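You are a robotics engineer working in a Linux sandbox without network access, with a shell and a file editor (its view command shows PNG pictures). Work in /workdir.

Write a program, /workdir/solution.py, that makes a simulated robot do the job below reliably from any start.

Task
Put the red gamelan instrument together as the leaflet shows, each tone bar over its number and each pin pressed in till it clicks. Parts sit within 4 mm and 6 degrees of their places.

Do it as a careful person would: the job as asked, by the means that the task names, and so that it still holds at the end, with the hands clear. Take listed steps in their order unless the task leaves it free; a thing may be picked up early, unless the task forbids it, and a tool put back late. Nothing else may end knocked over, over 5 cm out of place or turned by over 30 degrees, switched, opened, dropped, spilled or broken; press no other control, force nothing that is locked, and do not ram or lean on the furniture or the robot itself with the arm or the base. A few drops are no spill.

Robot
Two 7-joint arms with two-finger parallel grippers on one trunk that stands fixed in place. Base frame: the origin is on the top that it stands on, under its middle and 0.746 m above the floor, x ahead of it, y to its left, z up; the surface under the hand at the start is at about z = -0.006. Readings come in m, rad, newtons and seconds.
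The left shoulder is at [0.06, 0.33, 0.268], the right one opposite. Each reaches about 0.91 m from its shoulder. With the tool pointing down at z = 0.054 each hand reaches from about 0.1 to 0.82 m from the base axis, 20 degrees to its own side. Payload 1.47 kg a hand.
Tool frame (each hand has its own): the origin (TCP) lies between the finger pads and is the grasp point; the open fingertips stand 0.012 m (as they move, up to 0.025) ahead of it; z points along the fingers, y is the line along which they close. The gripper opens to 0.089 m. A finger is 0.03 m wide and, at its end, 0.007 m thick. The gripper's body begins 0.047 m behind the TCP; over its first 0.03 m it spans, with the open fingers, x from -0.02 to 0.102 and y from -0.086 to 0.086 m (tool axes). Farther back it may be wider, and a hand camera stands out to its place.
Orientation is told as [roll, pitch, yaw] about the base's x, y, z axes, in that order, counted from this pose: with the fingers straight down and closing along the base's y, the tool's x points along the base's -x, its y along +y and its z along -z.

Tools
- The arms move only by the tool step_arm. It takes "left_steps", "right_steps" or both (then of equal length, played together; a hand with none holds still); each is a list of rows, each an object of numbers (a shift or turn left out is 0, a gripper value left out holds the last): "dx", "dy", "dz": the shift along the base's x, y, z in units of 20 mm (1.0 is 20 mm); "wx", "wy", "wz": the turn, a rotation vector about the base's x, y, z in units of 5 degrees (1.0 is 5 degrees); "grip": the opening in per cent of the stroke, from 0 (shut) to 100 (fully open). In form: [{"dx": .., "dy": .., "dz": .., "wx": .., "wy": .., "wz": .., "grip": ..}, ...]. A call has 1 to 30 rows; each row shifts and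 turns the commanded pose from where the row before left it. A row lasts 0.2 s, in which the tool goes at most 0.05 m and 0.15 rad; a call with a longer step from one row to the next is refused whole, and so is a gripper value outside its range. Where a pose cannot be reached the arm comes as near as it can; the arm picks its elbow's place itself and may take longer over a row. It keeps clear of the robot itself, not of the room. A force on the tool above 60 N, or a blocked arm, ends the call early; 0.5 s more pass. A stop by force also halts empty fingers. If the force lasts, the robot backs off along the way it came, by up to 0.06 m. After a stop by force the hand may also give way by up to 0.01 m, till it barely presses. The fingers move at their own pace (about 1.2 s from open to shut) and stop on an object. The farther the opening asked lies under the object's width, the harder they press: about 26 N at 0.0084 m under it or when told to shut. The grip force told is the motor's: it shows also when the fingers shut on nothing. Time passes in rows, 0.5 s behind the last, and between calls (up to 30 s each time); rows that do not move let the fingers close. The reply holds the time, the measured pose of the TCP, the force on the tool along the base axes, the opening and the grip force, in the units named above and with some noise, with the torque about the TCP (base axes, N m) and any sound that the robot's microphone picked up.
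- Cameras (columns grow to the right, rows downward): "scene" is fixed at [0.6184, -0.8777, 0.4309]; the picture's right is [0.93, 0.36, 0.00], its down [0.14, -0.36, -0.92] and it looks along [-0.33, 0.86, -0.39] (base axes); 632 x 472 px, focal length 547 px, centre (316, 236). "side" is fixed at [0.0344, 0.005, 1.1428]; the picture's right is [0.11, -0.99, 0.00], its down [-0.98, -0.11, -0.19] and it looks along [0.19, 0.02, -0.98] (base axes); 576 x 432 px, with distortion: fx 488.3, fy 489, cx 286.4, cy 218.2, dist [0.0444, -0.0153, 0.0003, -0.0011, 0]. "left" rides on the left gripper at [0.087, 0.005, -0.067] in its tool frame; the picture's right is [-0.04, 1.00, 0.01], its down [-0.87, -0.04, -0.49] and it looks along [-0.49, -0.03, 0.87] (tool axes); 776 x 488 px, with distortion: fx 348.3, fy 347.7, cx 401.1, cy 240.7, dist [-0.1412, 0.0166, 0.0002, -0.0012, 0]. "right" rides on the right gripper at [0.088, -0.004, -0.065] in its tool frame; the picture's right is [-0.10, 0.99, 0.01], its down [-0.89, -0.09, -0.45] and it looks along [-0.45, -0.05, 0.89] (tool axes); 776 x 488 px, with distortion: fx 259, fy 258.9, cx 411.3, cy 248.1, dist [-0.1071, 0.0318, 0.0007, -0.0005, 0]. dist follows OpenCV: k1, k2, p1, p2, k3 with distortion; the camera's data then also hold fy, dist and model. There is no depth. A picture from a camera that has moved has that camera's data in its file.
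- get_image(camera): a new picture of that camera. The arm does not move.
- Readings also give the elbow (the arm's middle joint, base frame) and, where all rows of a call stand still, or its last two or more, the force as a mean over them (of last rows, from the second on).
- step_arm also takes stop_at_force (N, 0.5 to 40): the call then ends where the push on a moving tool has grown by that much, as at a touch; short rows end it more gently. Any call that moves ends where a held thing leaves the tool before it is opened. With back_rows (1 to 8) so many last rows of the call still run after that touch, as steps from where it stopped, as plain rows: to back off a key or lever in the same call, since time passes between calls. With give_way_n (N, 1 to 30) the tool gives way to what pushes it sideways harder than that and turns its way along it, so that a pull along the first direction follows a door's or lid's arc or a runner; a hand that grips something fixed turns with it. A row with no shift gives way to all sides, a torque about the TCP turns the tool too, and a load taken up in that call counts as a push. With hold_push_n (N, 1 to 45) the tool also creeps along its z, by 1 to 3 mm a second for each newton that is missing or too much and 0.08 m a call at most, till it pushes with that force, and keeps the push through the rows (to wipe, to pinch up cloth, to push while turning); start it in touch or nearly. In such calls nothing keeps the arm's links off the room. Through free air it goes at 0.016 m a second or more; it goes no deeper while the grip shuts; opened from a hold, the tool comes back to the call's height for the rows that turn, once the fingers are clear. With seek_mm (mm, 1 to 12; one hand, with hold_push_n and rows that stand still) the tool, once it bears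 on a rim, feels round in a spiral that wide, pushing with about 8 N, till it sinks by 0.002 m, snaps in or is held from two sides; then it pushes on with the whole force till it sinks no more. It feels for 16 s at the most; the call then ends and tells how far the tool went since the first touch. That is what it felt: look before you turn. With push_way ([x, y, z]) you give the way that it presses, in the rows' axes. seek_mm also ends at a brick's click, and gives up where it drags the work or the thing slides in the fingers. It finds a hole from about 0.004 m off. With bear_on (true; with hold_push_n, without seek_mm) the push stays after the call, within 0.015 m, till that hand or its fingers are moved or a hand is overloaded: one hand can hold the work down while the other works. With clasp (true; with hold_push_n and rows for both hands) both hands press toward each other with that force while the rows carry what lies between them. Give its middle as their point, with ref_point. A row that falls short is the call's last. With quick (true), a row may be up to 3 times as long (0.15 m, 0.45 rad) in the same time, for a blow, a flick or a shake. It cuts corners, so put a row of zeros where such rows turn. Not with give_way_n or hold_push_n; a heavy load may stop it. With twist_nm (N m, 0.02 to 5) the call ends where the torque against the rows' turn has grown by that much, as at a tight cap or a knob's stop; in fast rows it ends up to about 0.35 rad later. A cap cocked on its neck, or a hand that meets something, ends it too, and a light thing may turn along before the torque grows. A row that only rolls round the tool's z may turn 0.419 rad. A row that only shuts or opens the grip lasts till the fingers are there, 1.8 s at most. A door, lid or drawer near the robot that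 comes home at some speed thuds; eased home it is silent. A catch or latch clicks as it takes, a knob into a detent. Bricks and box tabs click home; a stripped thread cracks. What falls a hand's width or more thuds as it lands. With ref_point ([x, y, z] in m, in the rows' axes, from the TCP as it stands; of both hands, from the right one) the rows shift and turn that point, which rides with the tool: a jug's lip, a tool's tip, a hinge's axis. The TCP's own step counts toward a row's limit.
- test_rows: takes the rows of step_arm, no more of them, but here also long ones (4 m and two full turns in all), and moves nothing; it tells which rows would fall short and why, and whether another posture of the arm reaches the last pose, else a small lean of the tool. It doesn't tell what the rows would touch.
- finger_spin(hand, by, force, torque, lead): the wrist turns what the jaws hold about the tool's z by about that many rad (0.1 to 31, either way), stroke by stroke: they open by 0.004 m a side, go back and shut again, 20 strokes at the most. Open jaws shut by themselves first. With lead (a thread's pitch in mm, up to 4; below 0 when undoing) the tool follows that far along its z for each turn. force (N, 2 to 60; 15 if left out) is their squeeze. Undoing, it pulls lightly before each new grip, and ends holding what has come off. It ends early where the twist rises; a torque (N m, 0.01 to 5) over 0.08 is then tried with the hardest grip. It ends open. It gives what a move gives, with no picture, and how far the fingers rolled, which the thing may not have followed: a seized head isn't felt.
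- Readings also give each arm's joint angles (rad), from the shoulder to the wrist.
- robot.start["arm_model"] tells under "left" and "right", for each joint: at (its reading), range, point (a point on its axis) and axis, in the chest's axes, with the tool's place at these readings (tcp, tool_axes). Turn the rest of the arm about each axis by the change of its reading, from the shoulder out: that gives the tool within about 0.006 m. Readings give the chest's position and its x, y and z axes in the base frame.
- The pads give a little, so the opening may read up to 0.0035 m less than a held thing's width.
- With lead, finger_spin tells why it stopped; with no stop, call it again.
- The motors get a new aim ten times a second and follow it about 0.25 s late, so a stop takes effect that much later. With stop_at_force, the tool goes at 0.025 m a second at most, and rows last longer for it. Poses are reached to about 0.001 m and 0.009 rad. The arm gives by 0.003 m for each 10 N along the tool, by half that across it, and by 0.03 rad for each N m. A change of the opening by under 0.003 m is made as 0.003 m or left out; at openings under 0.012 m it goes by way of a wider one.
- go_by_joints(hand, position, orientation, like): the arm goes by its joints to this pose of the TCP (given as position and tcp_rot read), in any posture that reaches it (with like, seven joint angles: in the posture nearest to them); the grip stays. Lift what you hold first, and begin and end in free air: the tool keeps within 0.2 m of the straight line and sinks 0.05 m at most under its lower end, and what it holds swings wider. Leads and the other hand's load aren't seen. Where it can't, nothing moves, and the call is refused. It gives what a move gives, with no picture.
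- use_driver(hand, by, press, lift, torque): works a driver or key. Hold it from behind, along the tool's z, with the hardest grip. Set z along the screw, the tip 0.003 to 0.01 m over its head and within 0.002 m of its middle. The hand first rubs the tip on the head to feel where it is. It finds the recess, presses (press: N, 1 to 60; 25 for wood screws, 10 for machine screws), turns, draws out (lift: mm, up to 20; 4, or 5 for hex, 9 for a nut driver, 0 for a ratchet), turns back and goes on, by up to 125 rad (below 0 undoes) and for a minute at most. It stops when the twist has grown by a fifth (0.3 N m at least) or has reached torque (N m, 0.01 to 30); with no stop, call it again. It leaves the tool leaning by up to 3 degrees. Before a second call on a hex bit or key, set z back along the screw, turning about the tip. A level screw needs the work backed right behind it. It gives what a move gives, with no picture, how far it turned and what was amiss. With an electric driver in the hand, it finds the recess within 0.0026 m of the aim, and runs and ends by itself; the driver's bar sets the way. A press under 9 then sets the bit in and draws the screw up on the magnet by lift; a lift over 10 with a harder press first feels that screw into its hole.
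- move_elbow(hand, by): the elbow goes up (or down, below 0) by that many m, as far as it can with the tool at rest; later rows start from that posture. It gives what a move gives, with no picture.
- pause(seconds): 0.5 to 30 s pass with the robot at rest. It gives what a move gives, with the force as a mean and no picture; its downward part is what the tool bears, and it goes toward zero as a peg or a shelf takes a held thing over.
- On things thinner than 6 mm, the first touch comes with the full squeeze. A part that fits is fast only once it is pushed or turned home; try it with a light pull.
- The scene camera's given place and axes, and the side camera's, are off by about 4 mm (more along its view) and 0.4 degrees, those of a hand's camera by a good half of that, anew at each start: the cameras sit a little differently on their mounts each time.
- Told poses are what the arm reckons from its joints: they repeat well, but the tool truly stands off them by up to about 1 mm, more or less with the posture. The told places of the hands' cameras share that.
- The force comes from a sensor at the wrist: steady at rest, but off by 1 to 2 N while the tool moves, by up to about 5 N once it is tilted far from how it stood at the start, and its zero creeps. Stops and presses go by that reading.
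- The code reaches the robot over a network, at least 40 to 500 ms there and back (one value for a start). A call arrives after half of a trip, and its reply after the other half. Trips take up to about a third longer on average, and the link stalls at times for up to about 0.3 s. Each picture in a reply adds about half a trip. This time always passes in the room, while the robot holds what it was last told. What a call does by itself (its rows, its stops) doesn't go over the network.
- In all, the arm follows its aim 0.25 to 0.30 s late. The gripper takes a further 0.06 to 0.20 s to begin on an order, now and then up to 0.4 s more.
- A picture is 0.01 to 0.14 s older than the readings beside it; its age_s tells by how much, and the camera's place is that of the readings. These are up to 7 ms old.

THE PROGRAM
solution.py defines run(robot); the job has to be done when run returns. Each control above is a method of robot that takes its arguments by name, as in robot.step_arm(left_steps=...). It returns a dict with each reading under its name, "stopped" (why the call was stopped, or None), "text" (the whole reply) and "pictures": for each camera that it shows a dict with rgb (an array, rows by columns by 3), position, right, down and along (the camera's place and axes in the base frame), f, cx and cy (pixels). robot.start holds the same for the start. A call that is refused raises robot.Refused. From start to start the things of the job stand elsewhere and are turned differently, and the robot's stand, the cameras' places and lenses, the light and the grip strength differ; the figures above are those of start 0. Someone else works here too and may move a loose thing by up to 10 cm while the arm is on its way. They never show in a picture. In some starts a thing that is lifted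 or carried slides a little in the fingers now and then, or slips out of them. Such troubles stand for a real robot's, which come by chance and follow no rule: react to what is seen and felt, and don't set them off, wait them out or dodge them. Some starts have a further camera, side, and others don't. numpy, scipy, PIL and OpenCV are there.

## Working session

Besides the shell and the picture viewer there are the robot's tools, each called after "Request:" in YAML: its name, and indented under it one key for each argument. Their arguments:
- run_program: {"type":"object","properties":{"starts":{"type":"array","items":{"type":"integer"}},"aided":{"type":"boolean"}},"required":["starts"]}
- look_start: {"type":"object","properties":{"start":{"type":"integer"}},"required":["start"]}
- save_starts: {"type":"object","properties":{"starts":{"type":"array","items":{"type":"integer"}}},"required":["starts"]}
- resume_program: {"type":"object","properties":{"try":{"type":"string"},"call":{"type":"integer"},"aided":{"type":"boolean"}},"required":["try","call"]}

Start 0 reads:
time: 0.0
left_position: [0.3261, 0.2168, 0.3611]
left_tcp_rot: [0.0, 0.0, 0.002]
left_contact_force: [0.0, 0.0, 0.0]
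left_moment: [0.0, 0.0, 0.0]
left_gripper_width: 0.0887
left_gripper_force: 0.1
left_joint angles: [1.084, -0.724, -0.431, 2.204, -0.283, 1.614, -2.4]
left_elbow: [0.005, 0.4809, 0.5191]
right_position: [0.4524, -0.0953, 0.2657]
right_tcp_rot: [-0.002, 0.002, 0.004]
right_contact_force: [0.0, 0.0, 0.0]
right_moment: [0.0, 0.0, 0.0]
right_gripper_width: 0.0887
right_gripper_force: 0.2
right_joint angles: [0.461, -0.063, 0.075, 2.002, 0.005, 1.204, -2.609]
right_elbow: [0.0891, -0.311, 0.564]
chest position: [0.0001, -0.0001, 0.2681]
chest axes: [[1.0, 0.0005, 0.0], [-0.0005, 1.0, 0.0], [0.0, 0.0, 1.0]]
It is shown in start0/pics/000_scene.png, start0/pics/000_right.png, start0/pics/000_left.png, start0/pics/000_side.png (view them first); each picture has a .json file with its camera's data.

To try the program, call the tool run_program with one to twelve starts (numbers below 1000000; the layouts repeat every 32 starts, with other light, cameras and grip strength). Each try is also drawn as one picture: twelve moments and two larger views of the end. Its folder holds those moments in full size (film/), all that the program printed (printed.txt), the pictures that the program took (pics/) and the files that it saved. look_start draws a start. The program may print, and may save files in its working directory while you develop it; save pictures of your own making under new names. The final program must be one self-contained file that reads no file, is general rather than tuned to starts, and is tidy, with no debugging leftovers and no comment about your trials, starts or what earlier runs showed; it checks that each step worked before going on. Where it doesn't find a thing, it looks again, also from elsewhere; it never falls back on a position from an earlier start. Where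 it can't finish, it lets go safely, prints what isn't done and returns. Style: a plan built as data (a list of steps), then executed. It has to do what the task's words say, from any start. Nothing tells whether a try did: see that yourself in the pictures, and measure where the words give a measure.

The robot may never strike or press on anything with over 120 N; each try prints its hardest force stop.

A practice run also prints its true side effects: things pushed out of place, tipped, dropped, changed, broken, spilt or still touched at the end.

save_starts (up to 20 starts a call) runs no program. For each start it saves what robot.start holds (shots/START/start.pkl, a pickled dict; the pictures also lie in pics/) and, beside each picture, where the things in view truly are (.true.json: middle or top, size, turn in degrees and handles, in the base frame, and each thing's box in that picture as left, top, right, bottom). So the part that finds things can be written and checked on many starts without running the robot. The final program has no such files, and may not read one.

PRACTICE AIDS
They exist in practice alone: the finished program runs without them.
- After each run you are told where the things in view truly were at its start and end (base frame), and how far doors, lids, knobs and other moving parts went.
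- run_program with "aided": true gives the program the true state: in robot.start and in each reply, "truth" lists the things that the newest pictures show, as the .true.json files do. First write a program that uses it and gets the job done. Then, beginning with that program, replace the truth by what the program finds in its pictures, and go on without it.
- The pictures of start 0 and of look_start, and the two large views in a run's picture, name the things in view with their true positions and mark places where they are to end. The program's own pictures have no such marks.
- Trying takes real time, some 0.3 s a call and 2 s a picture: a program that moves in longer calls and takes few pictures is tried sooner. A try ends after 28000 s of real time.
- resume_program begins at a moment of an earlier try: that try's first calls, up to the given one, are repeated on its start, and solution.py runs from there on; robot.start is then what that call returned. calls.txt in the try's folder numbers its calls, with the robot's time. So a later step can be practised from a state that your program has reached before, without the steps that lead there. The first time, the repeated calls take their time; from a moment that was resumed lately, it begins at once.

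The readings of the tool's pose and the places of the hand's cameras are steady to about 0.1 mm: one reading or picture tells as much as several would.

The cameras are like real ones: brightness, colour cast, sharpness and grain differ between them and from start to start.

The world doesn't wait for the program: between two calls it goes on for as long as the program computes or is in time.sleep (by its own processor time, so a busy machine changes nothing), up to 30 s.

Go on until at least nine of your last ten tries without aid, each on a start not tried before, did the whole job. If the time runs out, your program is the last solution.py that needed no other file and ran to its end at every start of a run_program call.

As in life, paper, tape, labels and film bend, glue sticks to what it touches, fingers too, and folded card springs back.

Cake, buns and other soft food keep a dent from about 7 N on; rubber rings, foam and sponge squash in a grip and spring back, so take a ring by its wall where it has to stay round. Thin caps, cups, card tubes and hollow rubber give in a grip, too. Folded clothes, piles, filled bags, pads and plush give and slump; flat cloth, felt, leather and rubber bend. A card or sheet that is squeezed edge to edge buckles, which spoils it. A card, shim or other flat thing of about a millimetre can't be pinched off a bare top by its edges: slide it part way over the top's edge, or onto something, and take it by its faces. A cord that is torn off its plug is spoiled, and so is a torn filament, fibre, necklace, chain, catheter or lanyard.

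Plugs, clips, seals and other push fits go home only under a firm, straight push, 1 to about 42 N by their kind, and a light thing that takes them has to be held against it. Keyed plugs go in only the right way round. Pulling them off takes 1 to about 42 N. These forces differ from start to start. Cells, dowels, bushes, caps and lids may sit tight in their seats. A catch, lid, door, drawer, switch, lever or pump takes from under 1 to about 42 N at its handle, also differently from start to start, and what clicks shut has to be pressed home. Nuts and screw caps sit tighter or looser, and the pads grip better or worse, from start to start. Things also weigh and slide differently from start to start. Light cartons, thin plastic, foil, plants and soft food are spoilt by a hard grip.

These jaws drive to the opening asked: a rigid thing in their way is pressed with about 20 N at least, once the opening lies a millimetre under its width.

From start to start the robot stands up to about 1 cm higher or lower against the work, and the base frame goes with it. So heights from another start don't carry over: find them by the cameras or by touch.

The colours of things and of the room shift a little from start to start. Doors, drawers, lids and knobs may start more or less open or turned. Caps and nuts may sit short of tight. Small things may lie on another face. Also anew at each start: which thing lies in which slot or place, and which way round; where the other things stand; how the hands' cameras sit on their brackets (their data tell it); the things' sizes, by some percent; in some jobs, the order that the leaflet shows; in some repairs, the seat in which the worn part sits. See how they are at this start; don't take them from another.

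```bash
cd /workdir; ls -laR . | head -50; cat start0/pics/*.json; nproc; free -g; python3 -c "import cv2, scipy, numpy; print(cv2.__version__, scipy.__version__, numpy.__version__)"; pip list 2>/dev/null
```

```text
.:
total 16
drwxr-xr-x  4 agent agent 4096 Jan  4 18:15 .
drwxr-xr-x 22 root  root  4096 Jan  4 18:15 ..
drwxr-xr-x  2 agent agent 4096 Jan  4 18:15 pics
drwxr-xr-x  3 agent agent 4096 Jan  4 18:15 start0

./pics:
total 8
drwxr-xr-x 2 agent agent 4096 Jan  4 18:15 .
drwxr-xr-x 4 agent agent 4096 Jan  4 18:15 ..

./start0:
total 12
drwxr-xr-x 3 agent agent 4096 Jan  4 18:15 .
drwxr-xr-x 4 agent agent 4096 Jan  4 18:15 ..
drwxr-xr-x 2 agent agent 4096 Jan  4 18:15 pics

./start0/pics:
total 1808
drwxr-xr-x 2 agent agent   4096 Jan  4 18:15 .
drwxr-xr-x 3 agent agent   4096 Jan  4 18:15 ..
-rw-r--r-- 1 agent agent    275 Jan  1  1970 000_left.json
-rw-r--r-- 1 agent agent 493613 Jan  1  1970 000_left.png
-rw-r--r-- 1 agent agent    278 Jan  1  1970 000_right.json
-rw-r--r-- 1 agent agent 603617 Jan  1  1970 000_right.png
-rw-r--r-- 1 agent agent    195 Jan  1  1970 000_scene.json
-rw-r--r-- 1 agent agent 396933 Jan  1  1970 000_scene.png
-rw-r--r-- 1 agent agent    275 Jan  1  1970 000_side.json
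-rw-r--r-- 1 agent agent 326664 Jan  1  1970 000_side.png
{"position": [0.239, 0.2207, 0.4292], "right": [0.042, 0.999, -0.0071], "down": [0.871, -0.0331, 0.4901], "along": [0.4894, -0.0268, -0.8717], "f": 348.3, "cx": 401.1, "cy": 240.7, "fy": 347.7, "dist": [-0.1412, 0.0166, 0.0002, -0.0012, 0], "model": "radial", "age_s": 0.035}{"position": [0.3644, -0.1001, 0.3314], "right": [0.0966, 0.9953, -0.0073], "down": [0.8885, -0.0829, 0.4512], "along": [0.4485, -0.05, -0.8923], "f": 259.0, "cx": 411.3, "cy": 248.1, "fy": 258.9, "dist": [-0.1071, 0.0318, 0.0007, -0.0005, 0], "model": "radial", "age_s": 0.044}{"position": [0.6184, -0.8777, 0.4309], "right": [0.9323, 0.3617, 0.0], "down": [0.1396, -0.3598, -0.9225], "along": [-0.3337, 0.86, -0.386], "f": 546.7, "cx": 316.0, "cy": 236.0, "age_s": 0.063}{"position": [0.0344, 0.005, 1.1428], "right": [0.114, -0.9935, 0.0], "down": [-0.9754, -0.1119, -0.1902], "along": [0.1889, 0.0217, -0.9818], "f": 488.3, "cx": 286.4, "cy": 218.2, "fy": 489.0, "dist": [0.0444, -0.0153, 0.0003, -0.0011, 0], "model": "radial", "age_s": 0.063}2
               total        used        free      shared  buff/cache   available
Mem:               3           0           3           0           0           3
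Swap:              0           0           0
4.12.0 1.16.1 2.3.5
```

View /workdir/start0/pics/000_scene.png

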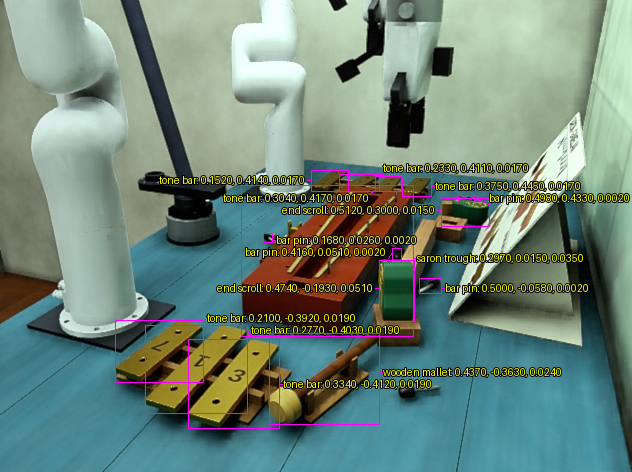

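View /workdir/start0/pics/000_right.png

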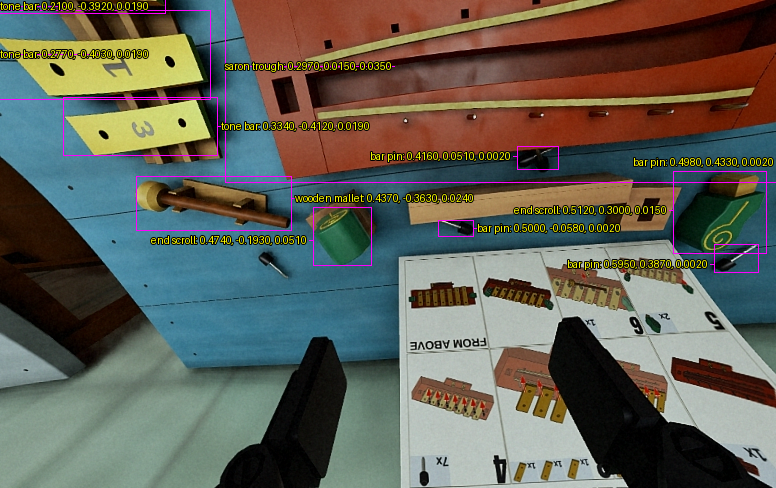

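View /workdir/start0/pics/000_left.png

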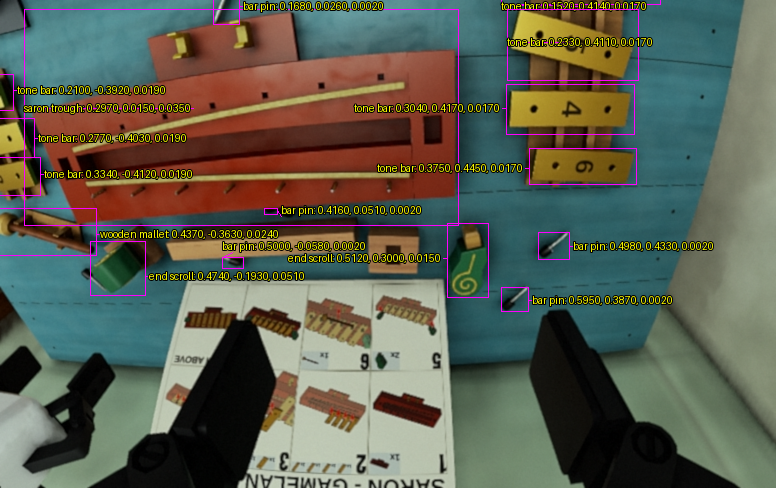

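View /workdir/start0/pics/000_side.png

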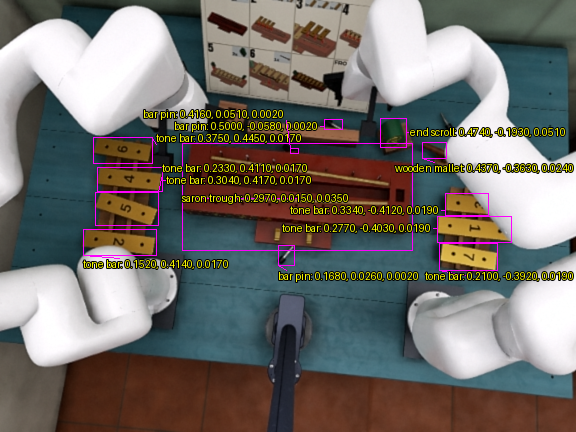

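Request:
save_starts:
  starts: [0,1,2,3,4,5,6,7,8,9,10,11,12,13,14,15]

```text
shots/0: start.pkl, pics/000_scene.true.json, pics/000_right.true.json, pics/000_left.true.json, pics/000_side.true.json
shots/1: start.pkl, pics/000_scene.true.json, pics/000_right.true.json, pics/000_left.true.json, pics/000_side.true.json
shots/2: start.pkl, pics/000_scene.true.json, pics/000_right.true.json, pics/000_left.true.json, pics/000_side.true.json
shots/3: start.pkl, pics/000_scene.true.json, pics/000_right.true.json, pics/000_left.true.json, pics/000_side.true.json
shots/4: start.pkl, pics/000_scene.true.json, pics/000_right.true.json, pics/000_left.true.json, pics/000_side.true.json
shots/5: start.pkl, pics/000_scene.true.json, pics/000_right.true.json, pics/000_left.true.json, pics/000_side.true.json
shots/6: start.pkl, pics/000_scene.true.json, pics/000_right.true.json, pics/000_left.true.json, pics/000_side.true.json
shots/7: start.pkl, pics/000_scene.true.json, pics/000_right.true.json, pics/000_left.true.json, pics/000_side.true.json
shots/8: start.pkl, pics/000_scene.true.json, pics/000_right.true.json, pics/000_left.true.json, pics/000_side.true.json
shots/9: start.pkl, pics/000_scene.true.json, pics/000_right.true.json, pics/000_left.true.json, pics/000_side.true.json
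shots/10: start.pkl, pics/000_scene.true.json, pics/000_right.true.json, pics/000_left.true.json, pics/000_side.true.json
shots/11: start.pkl, pics/000_scene.true.json, pics/000_right.true.json, pics/000_left.true.json, pics/000_side.true.json
shots/12: start.pkl, pics/000_scene.true.json, pics/000_right.true.json, pics/000_left.true.json, pics/000_side.true.json
shots/13: start.pkl, pics/000_scene.true.json, pics/000_right.true.json, pics/000_left.true.json, pics/000_side.true.json
shots/14: start.pkl, pics/000_scene.true.json, pics/000_right.true.json, pics/000_left.true.json, pics/000_side.true.json
shots/15: start.pkl, pics/000_scene.true.json, pics/000_right.true.json, pics/000_left.true.json, pics/000_side.true.json
```

```bash
cd /workdir; ls -R shots/0; for c in scene right left side; do cat shots/0/pics/000_$c.true.json; echo; echo; done; python3 -c "
import pickle
s=pickle.load(open('shots/0/start.pkl','rb'))
for k,v in s.items():
    if k=='pictures':
        for c,p in v.items(): print(c,{a:(b if a!='rgb' else b.shape) for a,b in p.items()})
    else: print(k,repr(v))
"
```

```text
shots/0:
pics
start.pkl

shots/0/pics:
000_left.json
000_left.png
000_left.true.json
000_right.json
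000_right.png
000_right.true.json
000_scene.json
000_scene.png
000_scene.true.json
000_side.json
000_side.png
000_side.true.json
{"time_s": 0.0, "things": [{"name": "saron trough", "centre": [0.297, 0.015, 0.035], "size": [0.519, 0.212, 0.083], "yaw": -89.0, "tilt": 0, "foot_top_z": [-0.006, 0.077], "box": [241, 185, 413, 336]}, {"name": "tone bar", "centre": [0.277, -0.403, 0.019], "size": [0.04, 0.17, 0.008], "yaw": 180.0, "tilt": 0, "foot_top_z": [0.015, 0.023], "box": [145, 325, 247, 413]}, {"name": "tone bar", "centre": [0.152, 0.414, 0.017], "size": [0.04, 0.162, 0.008], "yaw": 179.0, "tilt": 0, "foot_top_z": [0.012, 0.021], "box": [311, 170, 348, 191]}, {"name": "tone bar", "centre": [0.334, -0.412, 0.019], "size": [0.04, 0.155, 0.008], "yaw": 1.0, "tilt": 0, "foot_top_z": [0.015, 0.023], "box": [188, 339, 279, 428]}, {"name": "tone bar", "centre": [0.304, 0.417, 0.017], "size": [0.04, 0.147, 0.008], "yaw": 0.0, "tilt": 0, "foot_top_z": [0.012, 0.021], "box": [375, 176, 401, 191]}, {"name": "tone bar", "centre": [0.233, 0.411, 0.017], "size": [0.04, 0.14, 0.008], "yaw": -12.0, "tilt": 0, "foot_top_z": [0.012, 0.021], "box": [339, 174, 379, 191]}, {"name": "tone bar", "centre": [0.375, 0.445, 0.017], "size": [0.04, 0.132, 0.008], "yaw": -3.0, "tilt": 0, "foot_top_z": [0.012, 0.021], "box": [402, 177, 431, 196]}, {"name": "tone bar", "centre": [0.21, -0.392, 0.019], "size": [0.04, 0.125, 0.008], "yaw": 176.0, "tilt": 0, "foot_top_z": [0.015, 0.023], "box": [115, 320, 203, 382]}, {"name": "end scroll", "centre": [0.512, 0.3, 0.015], "size": [0.058, 0.042, 0.1], "yaw": -77.0, "tilt": 90, "foot_top_z": [-0.006, 0.036], "box": [441, 198, 489, 226]}, {"name": "end scroll", "centre": [0.474, -0.193, 0.051], "size": [0.058, 0.042, 0.1], "yaw": 112.0, "tilt": 0, "foot_top_z":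 [0.001, 0.101], "box": [379, 260, 414, 321]}, {"name": "wooden mallet", "centre": [0.437, -0.363, 0.024], "size": [0.191, 0.037, 0.037], "yaw": -108.0, "tilt": 0, "foot_top_z": [0.006, 0.043], "box": [269, 333, 379, 424]}, {"name": "bar pin", "centre": [0.595, 0.387, 0.002], "size": [0.016, 0.016, 0.053], "yaw": -128.0, "tilt": 90, "foot_top_z": [-0.008, 0.011]}, {"name": "bar pin", "centre": [0.168, 0.026, 0.002], "size": [0.016, 0.016, 0.053], "yaw": -86.0, "tilt": 90, "foot_top_z": [-0.006, 0.01], "box": [263, 233, 272, 242]}, {"name": "bar pin", "centre": [0.498, 0.433, 0.002], "size": [0.016, 0.016, 0.053], "yaw": 137.0, "tilt": 90, "foot_top_z": [-0.006, 0.01], "box": [458, 195, 474, 201]}, {"name": "bar pin", "centre": [0.5, -0.058, 0.002], "size": [0.016, 0.016, 0.053], "yaw": -115.0, "tilt": 90, "foot_top_z": [-0.006, 0.01], "box": [419, 278, 441, 293]}, {"name": "bar pin", "centre": [0.416, 0.051, 0.002], "size": [0.016, 0.016, 0.053], "yaw": -159.0, "tilt": 90, "foot_top_z": [-0.009, 0.013], "box": [392, 248, 401, 260]}]}

{"time_s": 0.0, "things": [{"name": "saron trough", "centre": [0.297, 0.015, 0.035], "size": [0.519, 0.212, 0.083], "yaw": -89.0, "tilt": 0, "foot_top_z": [-0.006, 0.077], "box": [225, -47, 882, 182]}, {"name": "tone bar", "centre": [0.277, -0.403, 0.019], "size": [0.04, 0.17, 0.008], "yaw": 180.0, "tilt": 0, "foot_top_z": [0.015, 0.023], "box": [-11, 10, 210, 99]}, {"name": "tone bar", "centre": [0.152, 0.414, 0.017], "size": [0.04, 0.162, 0.008], "yaw": 179.0, "tilt": 0, "foot_top_z": [0.012, 0.021]}, {"name": "tone bar", "centre": [0.334, -0.412, 0.019], "size": [0.04, 0.155, 0.008], "yaw": 1.0, "tilt": 0, "foot_top_z": [0.015, 0.023], "box": [63, 97, 217, 155]}, {"name": "tone bar", "centre": [0.304, 0.417, 0.017], "size": [0.04, 0.147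, 0.008], "yaw": 0.0, "tilt": 0, "foot_top_z": [0.012, 0.021]}, {"name": "tone bar", "centre": [0.233, 0.411, 0.017], "size": [0.04, 0.14, 0.008], "yaw": -12.0, "tilt": 0, "foot_top_z": [0.012, 0.021]}, {"name": "tone bar", "centre": [0.375, 0.445, 0.017], "size": [0.04, 0.132, 0.008], "yaw": -3.0, "tilt": 0, "foot_top_z": [0.012, 0.021]}, {"name": "tone bar", "centre": [0.21, -0.392, 0.019], "size": [0.04, 0.125, 0.008], "yaw": 176.0, "tilt": 0, "foot_top_z": [0.015, 0.023], "box": [-33, -40, 165, 13]}, {"name": "end scroll", "centre": [0.512, 0.3, 0.015], "size": [0.058, 0.042, 0.1], "yaw": -77.0, "tilt": 90, "foot_top_z": [-0.006, 0.036], "box": [673, 171, 766, 253]}, {"name": "end scroll", "centre": [0.474, -0.193, 0.051], "size": [0.058, 0.042, 0.1], "yaw": 112.0, "tilt": 0, "foot_top_z": [0.001, 0.101], "box": [313, 207, 371, 265]}, {"name": "wooden mallet", "centre": [0.437, -0.363, 0.024], "size": [0.191, 0.037, 0.037], "yaw": -108.0, "tilt": 0, "foot_top_z": [0.006, 0.043], "box": [136, 176, 291, 230]}, {"name": "bar pin", "centre": [0.595, 0.387, 0.002], "size": [0.016, 0.016, 0.053], "yaw": -128.0, "tilt": 90, "foot_top_z": [-0.008, 0.011], "box": [714, 244, 758, 272]}, {"name": "bar pin", "centre": [0.168, 0.026, 0.002], "size": [0.016, 0.016, 0.053], "yaw": -86.0, "tilt": 90, "foot_top_z": [-0.006, 0.01]}, {"name": "bar pin", "centre": [0.498, 0.433, 0.002], "size": [0.016, 0.016, 0.053], "yaw": 137.0, "tilt": 90, "foot_top_z": [-0.006, 0.01], "box": [788, 186, 830, 209]}, {"name": "bar pin", "centre": [0.5, -0.058, 0.002], "size": [0.016, 0.016, 0.053], "yaw": -115.0, "tilt": 90, "foot_top_z": [-0.006, 0.01], "box": [438, 220, 473, 236]}, {"name": "bar pin", "centre": [0.416, 0.051, 0.002], "size": [0.016, 0.016, 0.053], "yaw": -159.0, "tilt": 90, "foot_top_z":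 [-0.009, 0.013], "box": [517, 146, 558, 169]}]}

{"time_s": 0.0, "things": [{"name": "saron trough", "centre": [0.297, 0.015, 0.035], "size": [0.519, 0.212, 0.083], "yaw": -89.0, "tilt": 0, "foot_top_z": [-0.006, 0.077], "box": [24, 9, 458, 225]}, {"name": "tone bar", "centre": [0.277, -0.403, 0.019], "size": [0.04, 0.17, 0.008], "yaw": 180.0, "tilt": 0, "foot_top_z": [0.015, 0.023], "box": [-17, 118, 34, 157]}, {"name": "tone bar", "centre": [0.152, 0.414, 0.017], "size": [0.04, 0.162, 0.008], "yaw": 179.0, "tilt": 0, "foot_top_z": [0.012, 0.021], "box": [501, -62, 660, 4]}, {"name": "tone bar", "centre": [0.334, -0.412, 0.019], "size": [0.04, 0.155, 0.008], "yaw": 1.0, "tilt": 0, "foot_top_z": [0.015, 0.023], "box": [-20, 157, 40, 195]}, {"name": "tone bar", "centre": [0.304, 0.417, 0.017], "size": [0.04, 0.147, 0.008], "yaw": 0.0, "tilt": 0, "foot_top_z": [0.012, 0.021], "box": [506, 84, 634, 134]}, {"name": "tone bar", "centre": [0.233, 0.411, 0.017], "size": [0.04, 0.14, 0.008], "yaw": -12.0, "tilt": 0, "foot_top_z": [0.012, 0.021], "box": [507, 9, 638, 80]}, {"name": "tone bar", "centre": [0.375, 0.445, 0.017], "size": [0.04, 0.132, 0.008], "yaw": -3.0, "tilt": 0, "foot_top_z": [0.012, 0.021], "box": [529, 148, 636, 184]}, {"name": "tone bar", "centre": [0.21, -0.392, 0.019], "size": [0.04, 0.125, 0.008], "yaw": 176.0, "tilt": 0, "foot_top_z": [0.015, 0.023], "box": [-13, 74, 13, 110]}, {"name": "end scroll", "centre": [0.512, 0.3, 0.015], "size": [0.058, 0.042, 0.1], "yaw": -77.0, "tilt": 90, "foot_top_z": [-0.006, 0.036], "box": [447, 223, 488, 297]}, {"name": "end scroll", "centre": [0.474, -0.193, 0.051], "size": [0.058, 0.042, 0.1], "yaw": 112.0, "tilt": 0, "foot_top_z": [0.001, 0.101], "box": [90, 241, 145, 295]}, {"name": "wooden mallet", "centre": [0.437,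 -0.363, 0.024], "size": [0.191, 0.037, 0.037], "yaw": -108.0, "tilt": 0, "foot_top_z": [0.006, 0.043], "box": [-5, 208, 96, 255]}, {"name": "bar pin", "centre": [0.595, 0.387, 0.002], "size": [0.016, 0.016, 0.053], "yaw": -128.0, "tilt": 90, "foot_top_z": [-0.008, 0.011], "box": [501, 287, 528, 311]}, {"name": "bar pin", "centre": [0.168, 0.026, 0.002], "size": [0.016, 0.016, 0.053], "yaw": -86.0, "tilt": 90, "foot_top_z": [-0.006, 0.01], "box": [213, -25, 239, 24]}, {"name": "bar pin", "centre": [0.498, 0.433, 0.002], "size": [0.016, 0.016, 0.053], "yaw": 137.0, "tilt": 90, "foot_top_z": [-0.006, 0.01], "box": [538, 232, 569, 259]}, {"name": "bar pin", "centre": [0.5, -0.058, 0.002], "size": [0.016, 0.016, 0.053], "yaw": -115.0, "tilt": 90, "foot_top_z": [-0.006, 0.01], "box": [222, 257, 243, 268]}, {"name": "bar pin", "centre": [0.416, 0.051, 0.002], "size": [0.016, 0.016, 0.053], "yaw": -159.0, "tilt": 90, "foot_top_z": [-0.009, 0.013], "box": [264, 208, 277, 214]}]}

{"time_s": 0.0, "things": [{"name": "saron trough", "centre": [0.297, 0.015, 0.035], "size": [0.519, 0.212, 0.083], "yaw": -89.0, "tilt": 0, "foot_top_z": [-0.006, 0.077], "box": [182, 143, 412, 250]}, {"name": "tone bar", "centre": [0.277, -0.403, 0.019], "size": [0.04, 0.17, 0.008], "yaw": 180.0, "tilt": 0, "foot_top_z": [0.015, 0.023], "box": [437, 216, 511, 242]}, {"name": "tone bar", "centre": [0.152, 0.414, 0.017], "size": [0.04, 0.162, 0.008], "yaw": 179.0, "tilt": 0, "foot_top_z": [0.012, 0.021], "box": [83, 229, 156, 255]}, {"name": "tone bar", "centre": [0.334, -0.412, 0.019], "size": [0.04, 0.155, 0.008], "yaw": 1.0, "tilt": 0, "foot_top_z": [0.015, 0.023], "box": [445, 193, 488, 215]}, {"name": "tone bar", "centre": [0.304, 0.417, 0.017], "size": [0.04, 0.147, 0.008], "yaw": 0.0, "tilt": 0,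 "foot_top_z": [0.012, 0.021], "box": [97, 167, 162, 191]}, {"name": "tone bar", "centre": [0.233, 0.411, 0.017], "size": [0.04, 0.14, 0.008], "yaw": -12.0, "tilt": 0, "foot_top_z": [0.012, 0.021], "box": [95, 192, 158, 225]}, {"name": "tone bar", "centre": [0.375, 0.445, 0.017], "size": [0.04, 0.132, 0.008], "yaw": -3.0, "tilt": 0, "foot_top_z": [0.012, 0.021], "box": [93, 137, 152, 163]}, {"name": "tone bar", "centre": [0.21, -0.392, 0.019], "size": [0.04, 0.125, 0.008], "yaw": 176.0, "tilt": 0, "foot_top_z": [0.015, 0.023], "box": [439, 243, 497, 270]}, {"name": "end scroll", "centre": [0.512, 0.3, 0.015], "size": [0.058, 0.042, 0.1], "yaw": -77.0, "tilt": 90, "foot_top_z": [-0.006, 0.036]}, {"name": "end scroll", "centre": [0.474, -0.193, 0.051], "size": [0.058, 0.042, 0.1], "yaw": 112.0, "tilt": 0, "foot_top_z": [0.001, 0.101], "box": [380, 118, 406, 147]}, {"name": "wooden mallet", "centre": [0.437, -0.363, 0.024], "size": [0.191, 0.037, 0.037], "yaw": -108.0, "tilt": 0, "foot_top_z": [0.006, 0.043], "box": [422, 142, 446, 158]}, {"name": "bar pin", "centre": [0.595, 0.387, 0.002], "size": [0.016, 0.016, 0.053], "yaw": -128.0, "tilt": 90, "foot_top_z": [-0.008, 0.011]}, {"name": "bar pin", "centre": [0.168, 0.026, 0.002], "size": [0.016, 0.016, 0.053], "yaw": -86.0, "tilt": 90, "foot_top_z": [-0.006, 0.01], "box": [278, 245, 294, 265]}, {"name": "bar pin", "centre": [0.498, 0.433, 0.002], "size": [0.016, 0.016, 0.053], "yaw": 137.0, "tilt": 90, "foot_top_z": [-0.006, 0.01]}, {"name": "bar pin", "centre": [0.5, -0.058, 0.002], "size": [0.016, 0.016, 0.053], "yaw": -115.0, "tilt": 90, "foot_top_z": [-0.006, 0.01], "box": [324, 119, 342, 129]}, {"name": "bar pin", "centre": [0.416, 0.051, 0.002], "size": [0.016, 0.016, 0.053], "yaw": -159.0, "tilt": 90, "foot_top_z":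 [-0.009, 0.013], "box": [290, 148, 298, 153]}]}

stopped None
text 'time: 0.0\nleft_position: [0.3261, 0.2168, 0.3611]\nleft_tcp_rot: [0.0, 0.0, 0.002]\nleft_contact_force: [0.0, 0.0, 0.0]\nleft_moment: [0.0, 0.0, 0.0]\nleft_gripper_width: 0.0887\nleft_gripper_force: 0.1\nleft_joint angles: [1.084, -0.724, -0.431, 2.204, -0.283, 1.614, -2.4]\nleft_elbow: [0.005, 0.4809, 0.5191]\nright_position: [0.4524, -0.0953, 0.2657]\nright_tcp_rot: [-0.002, 0.002, 0.004]\nright_contact_force: [0.0, 0.0, 0.0]\nright_moment: [0.0, 0.0, 0.0]\nright_gripper_width: 0.0887\nright_gripper_force: 0.2\nright_joint angles: [0.461, -0.063, 0.075, 2.002, 0.005, 1.204, -2.609]\nright_elbow: [0.0891, -0.311, 0.564]\nchest position: [0.0001, -0.0001, 0.2681]\nchest axes: [[1.0, 0.0005, 0.0], [-0.0005, 1.0, 0.0], [0.0, 0.0, 1.0]]'
time 0.0
left_position [0.3261, 0.2168, 0.3611]
left_tcp_rot [0.0, 0.0, 0.002]
left_contact_force [0.0, 0.0, 0.0]
left_moment [0.0, 0.0, 0.0]
left_gripper_width 0.0887
left_gripper_force 0.1
left_joint angles [1.084, -0.724, -0.431, 2.204, -0.283, 1.614, -2.4]
left_elbow [0.005, 0.4809, 0.5191]
right_position [0.4524, -0.0953, 0.2657]
right_tcp_rot [-0.002, 0.002, 0.004]
right_contact_force [0.0, 0.0, 0.0]
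right_moment [0.0, 0.0, 0.0]
right_gripper_width 0.0887
right_gripper_force 0.2
right_joint angles [0.461, -0.063, 0.075, 2.002, 0.005, 1.204, -2.609]
right_elbow [0.0891, -0.311, 0.564]
chest position [0.0001, -0.0001, 0.2681]
chest axes [[1.0, 0.0005, 0.0], [-0.0005, 1.0, 0.0], [0.0, 0.0, 1.0]]
scene {'position': array([ 0.6184, -0.8777,  0.4309]), 'right': array([0.9323, 0.3617, 0.    ]), 'down': array([ 0.1396, -0.3598, -0.9225]), 'along': array([-0.3337,  0.86  , -0.386 ]), 'f': 546.7, 'cx': 316.0, 'cy': 236.0, 'age_s': 0.063, 'rgb': (472, 632, 3)}
right {'position': array([ 0.3644, -0.1001,  0.3314]), 'right': array([ 0.0966,  0.9953, -0.0073]), 'down': array([ 0.8885, -0.0829,  0.4512]), 'along': array([ 0.4485, -0.05  , -0.8923]), 'f': 259.0, 'cx': 411.3, 'cy': 248.1, 'fy': 258.9, 'dist': array([-0.1071,  0.0318,  0.0007, -0.0005,  0.    ]), 'model': 'radial', 'age_s': 0.044, 'rgb': (488, 776, 3)}
left {'position': array([0.239 , 0.2207, 0.4292]), 'right': array([ 0.042 ,  0.999 , -0.0071]), 'down': array([ 0.871 , -0.0331,  0.4901]), 'along': array([ 0.4894, -0.0268, -0.8717]), 'f': 348.3, 'cx': 401.1, 'cy': 240.7, 'fy': 347.7, 'dist': array([-0.1412,  0.0166,  0.0002, -0.0012,  0.    ]), 'model': 'radial', 'age_s': 0.035, 'rgb': (488, 776, 3)}
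side {'position': array([0.0344, 0.005 , 1.1428]), 'right': array([ 0.114 , -0.9935,  0.    ]), 'down': array([-0.9754, -0.1119, -0.1902]), 'along': array([ 0.1889,  0.0217, -0.9818]), 'f': 488.3, 'cx': 286.4, 'cy': 218.2, 'fy': 489.0, 'dist': array([ 0.0444, -0.0153,  0.0003, -0.0011,  0.    ]), 'model': 'radial', 'age_s': 0.063, 'rgb': (432, 576, 3)}
arm_model {'left': {'at': [1.08455, -0.72518, -0.43162, 2.20383, -0.28205, 1.61426, -2.4007], 'range': [[-3.05433, 3.05433], [-2.02458, 2.05949], [-3.05433, 3.05433], [-0.05236, 3.15905], [-3.05433, 3.05433], [-1.65806, 3.10669], [-3.05433, 3.05433]], 'point': [[0.06, 0.33, 0.0], [0.06, 0.33, 0.0], [-0.0308, 0.5018, 0.2193], [0.0053, 0.4805, 0.2509], [0.2701, 0.2678, 0.3401], [0.2701, 0.2678, 0.3401], [0.3262, 0.2166, 0.243]], 'axis': [[0.0, 0.0, -1.0], [0.8841, 0.4673, 0.0], [0.3099, -0.5864, -0.7484], [0.6567, 0.7013, -0.2775], [-0.7377, 0.6738, -0.043], [0.6744, 0.7384, 0.0006], [-0.0001, -0.0007, 1.0]], 'slides': [False, False, False, False, False, False, False], 'tcp': [0.3262, 0.2167, 0.0932], 'tool_axes': [[-1.0, -0.0008, -0.0001], [-0.0008, 1.0, 0.0007], [0.0001, 0.0007, -1.0]]}, 'right': {'at': [0.46077, -0.06283, 0.07592, 2.00207, 0.00454, 1.2041, -2.60962], 'range': [[-3.05433, 3.05433], [-2.02458, 2.05949], [-3.05433, 3.05433], [-0.05236, 3.15905], [-3.05433, 3.05433], [-1.65806, 3.10669], [-3.05433, 3.05433]], 'point': [[0.06, -0.33, 0.0], [0.06, -0.33, 0.0], [0.0435, -0.3382, 0.2925], [0.0886, -0.3114, 0.2957], [0.3873, -0.134, 0.2446], [0.3873, -0.134, 0.2446], [0.4525, -0.0954, 0.1475]], 'axis': [[0.0, 0.0, 1.0], [-0.4446, 0.8957, 0.0], [-0.0562, -0.0279, 0.998], [-0.5111, 0.8595, -0.0048], [0.8026, 0.4753, -0.3603], [-0.5097, 0.8603, -0.0006], [-0.0013, -0.0015, -1.0]], 'slides': [False, False, False, False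, False, False, False], 'tcp': [0.4523, -0.0956, -0.0023], 'tool_axes': [[-1.0, -0.003, 0.0013], [-0.003, 1.0, -0.0014], [-0.0013, -0.0015, -1.0]]}}
```

```bash
cd /workdir; mkdir -p v; cat > mont.py <<'E'
import sys, cv2, numpy as np
def mont(files, out, cols=3, scale=1.0):
    ims=[cv2.imread(f) if isinstance(f,str) else f for f in files]
    h=max(i.shape[0] for i in ims); w=max(i.shape[1] for i in ims)
    rows=(len(ims)+cols-1)//cols
    M=np.zeros((rows*h,cols*w,3),np.uint8)
    for k,i in enumerate(ims):
        M[(k//cols)*h:(k//cols)*h+i.shape[0],(k%cols)*w:(k%cols)*w+i.shape[1]]=i
    if scale!=1: M=cv2.resize(M,None,fx=scale,fy=scale,interpolation=cv2.INTER_AREA if scale<1 else cv2.INTER_CUBIC)
    cv2.imwrite(out,M)
if __name__=='__main__':
    mont(sys.argv[4:],sys.argv[1],int(sys.argv[2]),float(sys.argv[3]))
E
python3 mont.py v/a.png 3 1 shots/{1,2,3,4,5,6,7,8,9}/pics/000_side.png
python3 mont.py v/b.png 2 1 shots/{1,2,3}/pics/000_{left,right}.png
python3 - <<'E'
import json,glob,pickle
for s in range(16):
    T={}
    for f in glob.glob(f'/workdir/shots/{s}/pics/*.true.json'):
        for t in json.load(open(f))['things']:
            T[(t['name'],tuple(t['centre']))]=t
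    st=pickle.load(open(f'/workdir/shots/{s}/start.pkl','rb'))
    print('==',s,st['left_position'],st['right_position'],{c:(p['rgb'].shape[:2],p['f']) for c,p in st['pictures'].items()}, st['pictures']['scene']['position'])
    if s<5:
      for k in sorted(T):
        t=T[k]; print('  ',t['name'],t['centre'],t['size'],t['yaw'],t['tilt'],t['foot_top_z'])
E
```

```text
== 0 [0.3261, 0.2168, 0.3611] [0.4524, -0.0953, 0.2657] {'scene': ((472, 632), 546.7), 'right': ((488, 776), 259.0), 'left': ((488, 776), 348.3), 'side': ((432, 576), 488.3)} [ 0.6184 -0.8777  0.4309]
   bar pin [0.168, 0.026, 0.002] [0.016, 0.016, 0.053] -86.0 90 [-0.006, 0.01]
   bar pin [0.416, 0.051, 0.002] [0.016, 0.016, 0.053] -159.0 90 [-0.009, 0.013]
   bar pin [0.498, 0.433, 0.002] [0.016, 0.016, 0.053] 137.0 90 [-0.006, 0.01]
   bar pin [0.5, -0.058, 0.002] [0.016, 0.016, 0.053] -115.0 90 [-0.006, 0.01]
   bar pin [0.595, 0.387, 0.002] [0.016, 0.016, 0.053] -128.0 90 [-0.008, 0.011]
   end scroll [0.474, -0.193, 0.051] [0.058, 0.042, 0.1] 112.0 0 [0.001, 0.101]
   end scroll [0.512, 0.3, 0.015] [0.058, 0.042, 0.1] -77.0 90 [-0.006, 0.036]
   saron trough [0.297, 0.015, 0.035] [0.519, 0.212, 0.083] -89.0 0 [-0.006, 0.077]
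   tone bar [0.152, 0.414, 0.017] [0.04, 0.162, 0.008] 179.0 0 [0.012, 0.021]
   tone bar [0.21, -0.392, 0.019] [0.04, 0.125, 0.008] 176.0 0 [0.015, 0.023]
   tone bar [0.233, 0.411, 0.017] [0.04, 0.14, 0.008] -12.0 0 [0.012, 0.021]
   tone bar [0.277, -0.403, 0.019] [0.04, 0.17, 0.008] 180.0 0 [0.015, 0.023]
   tone bar [0.304, 0.417, 0.017] [0.04, 0.147, 0.008] 0.0 0 [0.012, 0.021]
   tone bar [0.334, -0.412, 0.019] [0.04, 0.155, 0.008] 1.0 0 [0.015, 0.023]
   tone bar [0.375, 0.445, 0.017] [0.04, 0.132, 0.008] -3.0 0 [0.012, 0.021]
   wooden mallet [0.437, -0.363, 0.024] [0.191, 0.037, 0.037] -108.0 0 [0.006, 0.043]
== 1 [0.5053, 0.3211, 0.2494] [0.3842, -0.0762, 0.3562] {'scene': ((472, 632), 644.1), 'right': ((488, 776), 283.8), 'left': ((488, 776), 305.0), 'side': ((432, 576), 385.0)} [ 0.43   -0.8582  0.3303]
   bar pin [0.438, 0.487, 0.001] [0.014, 0.014, 0.048] 105.0 90 [-0.007, 0.01]
   bar pin [0.45, 0.124, 0.002] [0.014, 0.014, 0.048] -104.0 90 [-0.006, 0.009]
   bar pin [0.492, 0.506, 0.002] [0.014, 0.014, 0.048] -81.0 90 [-0.006, 0.009]
   bar pin [0.549, 0.041, 0.002] [0.014, 0.014, 0.048] -81.0 90 [-0.006, 0.009]
   bar pin [0.586, 0.443, 0.002] [0.014, 0.014, 0.048] -157.0 90 [-0.006, 0.009]
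   end scroll [0.496, 0.338, 0.046] [0.053, 0.038, 0.09] -114.0 0 [0.001, 0.091]
   end scroll [0.592, -0.174, 0.013] [0.053, 0.038, 0.09] 73.0 90 [-0.006, 0.033]
   saron trough [0.292, 0.181, 0.032] [0.469, 0.191, 0.075] -92.0 0 [-0.006, 0.069]
   tone bar [0.099, 0.526, 0.017] [0.036, 0.153, 0.008] -176.0 0 [0.013, 0.021]
   tone bar [0.175, 0.533, 0.017] [0.036, 0.12, 0.008] -4.0 0 [0.013, 0.021]
   tone bar [0.247, 0.528, 0.017] [0.036, 0.146, 0.008] -4.0 0 [0.013, 0.021]
   tone bar [0.266, -0.246, 0.017] [0.036, 0.113, 0.008] 158.0 0 [0.013, 0.021]
   tone bar [0.332, 0.51, 0.017] [0.036, 0.126, 0.008] -11.0 0 [0.013, 0.021]
   tone bar [0.333, -0.246, 0.017] [0.036, 0.14, 0.008] -7.0 0 [0.013, 0.021]
   tone bar [0.389, -0.262, 0.017] [0.036, 0.133, 0.008] -13.0 0 [0.013, 0.021]
   wooden mallet [0.505, -0.192, 0.022] [0.172, 0.034, 0.034] -88.0 0 [0.005, 0.039]
== 2 [0.3853, 0.069, 0.2831] [0.5266, -0.407, 0.289] {'scene': ((472, 632), 625.9), 'right': ((488, 776), 319.3), 'left': ((488, 776), 257.1), 'side': ((432, 576), 438.0)} [ 0.3207 -1.163   0.3286]
   bar pin [0.416, -0.076, 0.001] [0.015, 0.015, 0.05] 140.0 90 [-0.009, 0.011]
   bar pin [0.458, -0.34, 0.001] [0.015, 0.015, 0.05] 14.0 90 [-0.006, 0.009]
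   bar pin [0.503, -0.226, 0.001] [0.015, 0.015, 0.05] 82.0 90 [-0.006, 0.009]
   bar pin [0.505, -0.161, 0.001] [0.015, 0.015, 0.05] -121.0 90 [-0.006, 0.009]
   bar pin [0.515, -0.069, 0.001] [0.015, 0.015, 0.05] 104.0 90 [-0.006, 0.009]
   end scroll [0.537, 0.119, 0.014] [0.055, 0.04, 0.094] -29.0 90 [-0.006, 0.034]
   end scroll [0.578, -0.488, 0.014] [0.055, 0.04, 0.094] -79.0 90 [-0.006, 0.034]
   saron trough [0.288, -0.2, 0.033] [0.489, 0.2, 0.078] -90.0 0 [-0.006, 0.072]
   tone bar [0.142, 0.169, 0.017] [0.038, 0.146, 0.008] -174.0 0 [0.013, 0.021]
   tone bar [0.213, 0.192, 0.017] [0.038, 0.125, 0.008] -169.0 0 [0.013, 0.021]
   tone bar [0.222, -0.561, 0.018] [0.038, 0.118, 0.008] 158.0 0 [0.014, 0.022]
   tone bar [0.271, 0.205, 0.017] [0.038, 0.139, 0.008] 17.0 0 [0.013, 0.021]
   tone bar [0.29, -0.572, 0.018] [0.038, 0.16, 0.008] 173.0 0 [0.014, 0.022]
   tone bar [0.36, 0.205, 0.017] [0.038, 0.153, 0.008] -2.0 0 [0.013, 0.021]
   tone bar [0.367, -0.591, 0.018] [0.038, 0.132, 0.008] -2.0 0 [0.014, 0.022]
   wooden mallet [0.45, -0.589, 0.023] [0.18, 0.035, 0.035] -98.0 0 [0.005, 0.04]
== 3 [0.3583, 0.5312, 0.3593] [0.4619, 0.0248, 0.3222] {'scene': ((472, 632), 566.3), 'right': ((488, 776), 284.7), 'left': ((488, 776), 312.1), 'side': ((432, 576), 379.7)} [ 0.1161 -0.7022  0.5795]
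   bar pin [0.429, 0.293, 0.001] [0.015, 0.015, 0.05] 78.0 90 [-0.007, 0.008]
   bar pin [0.511, 0.441, 0.001] [0.015, 0.015, 0.05] 86.0 90 [-0.007, 0.008]
   bar pin [0.517, 0.197, 0.001] [0.015, 0.015, 0.05] -30.0 90 [-0.008, 0.01]
   bar pin [0.542, -0.056, 0.001] [0.015, 0.015, 0.05] 98.0 90 [-0.007, 0.008]
   bar pin [0.641, 0.497, 0.001] [0.015, 0.015, 0.05] -13.0 90 [-0.007, 0.008]
   end scroll [0.442, 0.43, 0.048] [0.056, 0.04, 0.095] -101.0 0 [0.0, 0.095]
   end scroll [0.625, -0.094, 0.014] [0.056, 0.04, 0.095] -33.0 90 [-0.007, 0.034]
   saron trough [0.28, 0.21, 0.033] [0.494, 0.202, 0.079] -79.0 0 [-0.007, 0.072]
   tone bar [0.217, 0.563, 0.016] [0.038, 0.154, 0.008] 19.0 0 [0.012, 0.02]
   tone bar [0.222, -0.189, 0.017] [0.038, 0.14, 0.008] 162.0 0 [0.013, 0.021]
   tone bar [0.282, -0.202, 0.017] [0.038, 0.161, 0.008] 169.0 0 [0.013, 0.021]
   tone bar [0.283, 0.574, 0.016] [0.038, 0.119, 0.008] -155.0 0 [0.012, 0.02]
   tone bar [0.351, -0.227, 0.017] [0.038, 0.147, 0.008] 172.0 0 [0.013, 0.021]
   tone bar [0.356, 0.59, 0.016] [0.038, 0.133, 0.008] -168.0 0 [0.012, 0.02]
   tone bar [0.44, 0.621, 0.016] [0.038, 0.126, 0.008] 12.0 0 [0.012, 0.02]
   wooden mallet [0.447, -0.213, 0.022] [0.182, 0.036, 0.036] -90.0 0 [0.005, 0.04]
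== 4 [0.3401, 0.3719, 0.3502] [0.4623, -0.0157, 0.327] {'scene': ((472, 632), 601.2), 'right': ((488, 776), 310.1), 'left': ((488, 776), 283.2), 'side': ((432, 576), 575.8)} [ 0.1167 -0.9075  0.4773]
   bar pin [0.439, 0.041, 0.006] [0.015, 0.015, 0.051] -85.0 90 [-0.002, 0.014]
   bar pin [0.482, -0.085, 0.006] [0.015, 0.015, 0.051] -176.0 90 [-0.002, 0.014]
   bar pin [0.522, 0.193, 0.006] [0.015, 0.015, 0.051] 138.0 90 [-0.002, 0.014]
   bar pin [0.548, 0.345, 0.006] [0.015, 0.015, 0.051] -3.0 90 [-0.003, 0.015]
   bar pin [0.559, -0.226, 0.006] [0.015, 0.015, 0.051] 149.0 90 [-0.002, 0.014]
   end scroll [0.458, 0.238, 0.053] [0.056, 0.041, 0.096] -90.0 0 [0.005, 0.101]
   end scroll [0.683, -0.296, 0.019] [0.056, 0.041, 0.096] -156.0 90 [-0.002, 0.039]
   saron trough [0.31, 0.05, 0.038] [0.499, 0.204, 0.079] -88.0 0 [-0.002, 0.078]
   tone bar [0.202, 0.471, 0.022] [0.039, 0.142, 0.008] -169.0 0 [0.018, 0.026]
   tone bar [0.226, -0.333, 0.022] [0.039, 0.12, 0.008] 163.0 0 [0.018, 0.026]
   tone bar [0.281, 0.483, 0.022] [0.039, 0.149, 0.008] -177.0 0 [0.018, 0.026]
   tone bar [0.283, -0.361, 0.022] [0.039, 0.156, 0.008] 154.0 0 [0.018, 0.026]
   tone bar [0.349, 0.467, 0.022] [0.039, 0.163, 0.008] -8.0 0 [0.018, 0.026]
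   tone bar [0.353, -0.377, 0.022] [0.039, 0.127, 0.008] 151.0 0 [0.018, 0.026]
   tone bar [0.413, 0.465, 0.022] [0.039, 0.135, 0.008] -2.0 0 [0.018, 0.026]
   wooden mallet [0.497, -0.321, 0.028] [0.183, 0.036, 0.036] -91.0 0 [0.01, 0.046]
== 5 [0.4103, 0.5076, 0.3636] [0.3904, 0.0318, 0.281] {'scene': ((472, 632), 525.4), 'right': ((488, 776), 323.7), 'left': ((488, 776), 270.4), 'side': ((432, 576), 482.0)} [ 0.3516 -0.7147  0.5319]
== 6 [0.4345, 0.3895, 0.3112] [0.4629, 0.0084, 0.2785] {'scene': ((472, 632), 648.4), 'right': ((488, 776), 255.8), 'left': ((488, 776), 256.9), 'side': ((432, 576), 575.8)} [ 0.7328 -1.0415  0.6548]
== 7 [0.4271, 0.1769, 0.2736] [0.3588, -0.1572, 0.3288] {'scene': ((472, 632), 648.4), 'right': ((488, 776), 289.2), 'left': ((488, 776), 281.7), 'side': ((432, 576), 581.5)} [ 0.7275 -1.1654  0.6692]
== 8 [0.3998, 0.4679, 0.336] [0.4622, 0.0187, 0.2989] {'scene': ((472, 632), 648.4), 'right': ((488, 776), 298.9), 'left': ((488, 776), 286.3), 'side': ((432, 576), 504.1)} [ 0.596  -1.23    0.5039]
== 9 [0.4599, 0.217, 0.2686] [0.4237, -0.1866, 0.2991] {'scene': ((472, 632), 519.7), 'right': ((488, 776), 266.6), 'left': ((488, 776), 285.2), 'side': ((432, 576), 472.4)} [ 0.562  -1.0112  0.4988]
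== 10 [0.3789, 0.0985, 0.2931] [0.4124, -0.287, 0.2778] {'scene': ((472, 632), 593.2), 'right': ((488, 776), 270.0), 'left': ((488, 776), 358.6), 'side': ((432, 576), 593.2)} [ 0.7107 -0.9196  0.3662]
== 11 [0.4335, 0.4719, 0.2649] [0.3907, 0.0312, 0.3051] {'scene': ((472, 632), 591.6), 'right': ((488, 776), 270.5), 'left': ((488, 776), 272.1), 'side': ((432, 576), 581.5)} [ 0.1838 -0.7423  0.3655]
== 12 [0.3646, 0.4005, 0.3182] [0.384, 0.0765, 0.3492] {'scene': ((472, 632), 648.4), 'right': ((488, 776), 302.1), 'left': ((488, 776), 297.7), 'side': ((432, 576), 460.4)} [ 0.5557 -1.0565  0.6266]
== 13 [0.4527, 0.1908, 0.2637] [0.4171, -0.2001, 0.2882] {'scene': ((472, 632), 648.4), 'right': ((488, 776), 338.1), 'left': ((488, 776), 269.7), 'side': ((432, 576), 490.6)} [ 0.4996 -1.4544  0.6165]
== 14 [0.4382, 0.1489, 0.2588] [0.4191, -0.1977, 0.2732] {'scene': ((472, 632), 644.8), 'right': ((488, 776), 283.4), 'left': ((488, 776), 305.0), 'side': ((432, 576), 404.1)} [ 0.0976 -1.1697  0.5824]
== 15 [0.2474, 0.6844, 0.2762] [0.5053, -0.0117, 0.3131] {'scene': ((472, 632), 618.0), 'right': ((488, 776), 303.8), 'left': ((488, 776), 270.3), 'side': ((432, 576), 415.1)} [ 0.0898 -0.7516  0.4075]
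```

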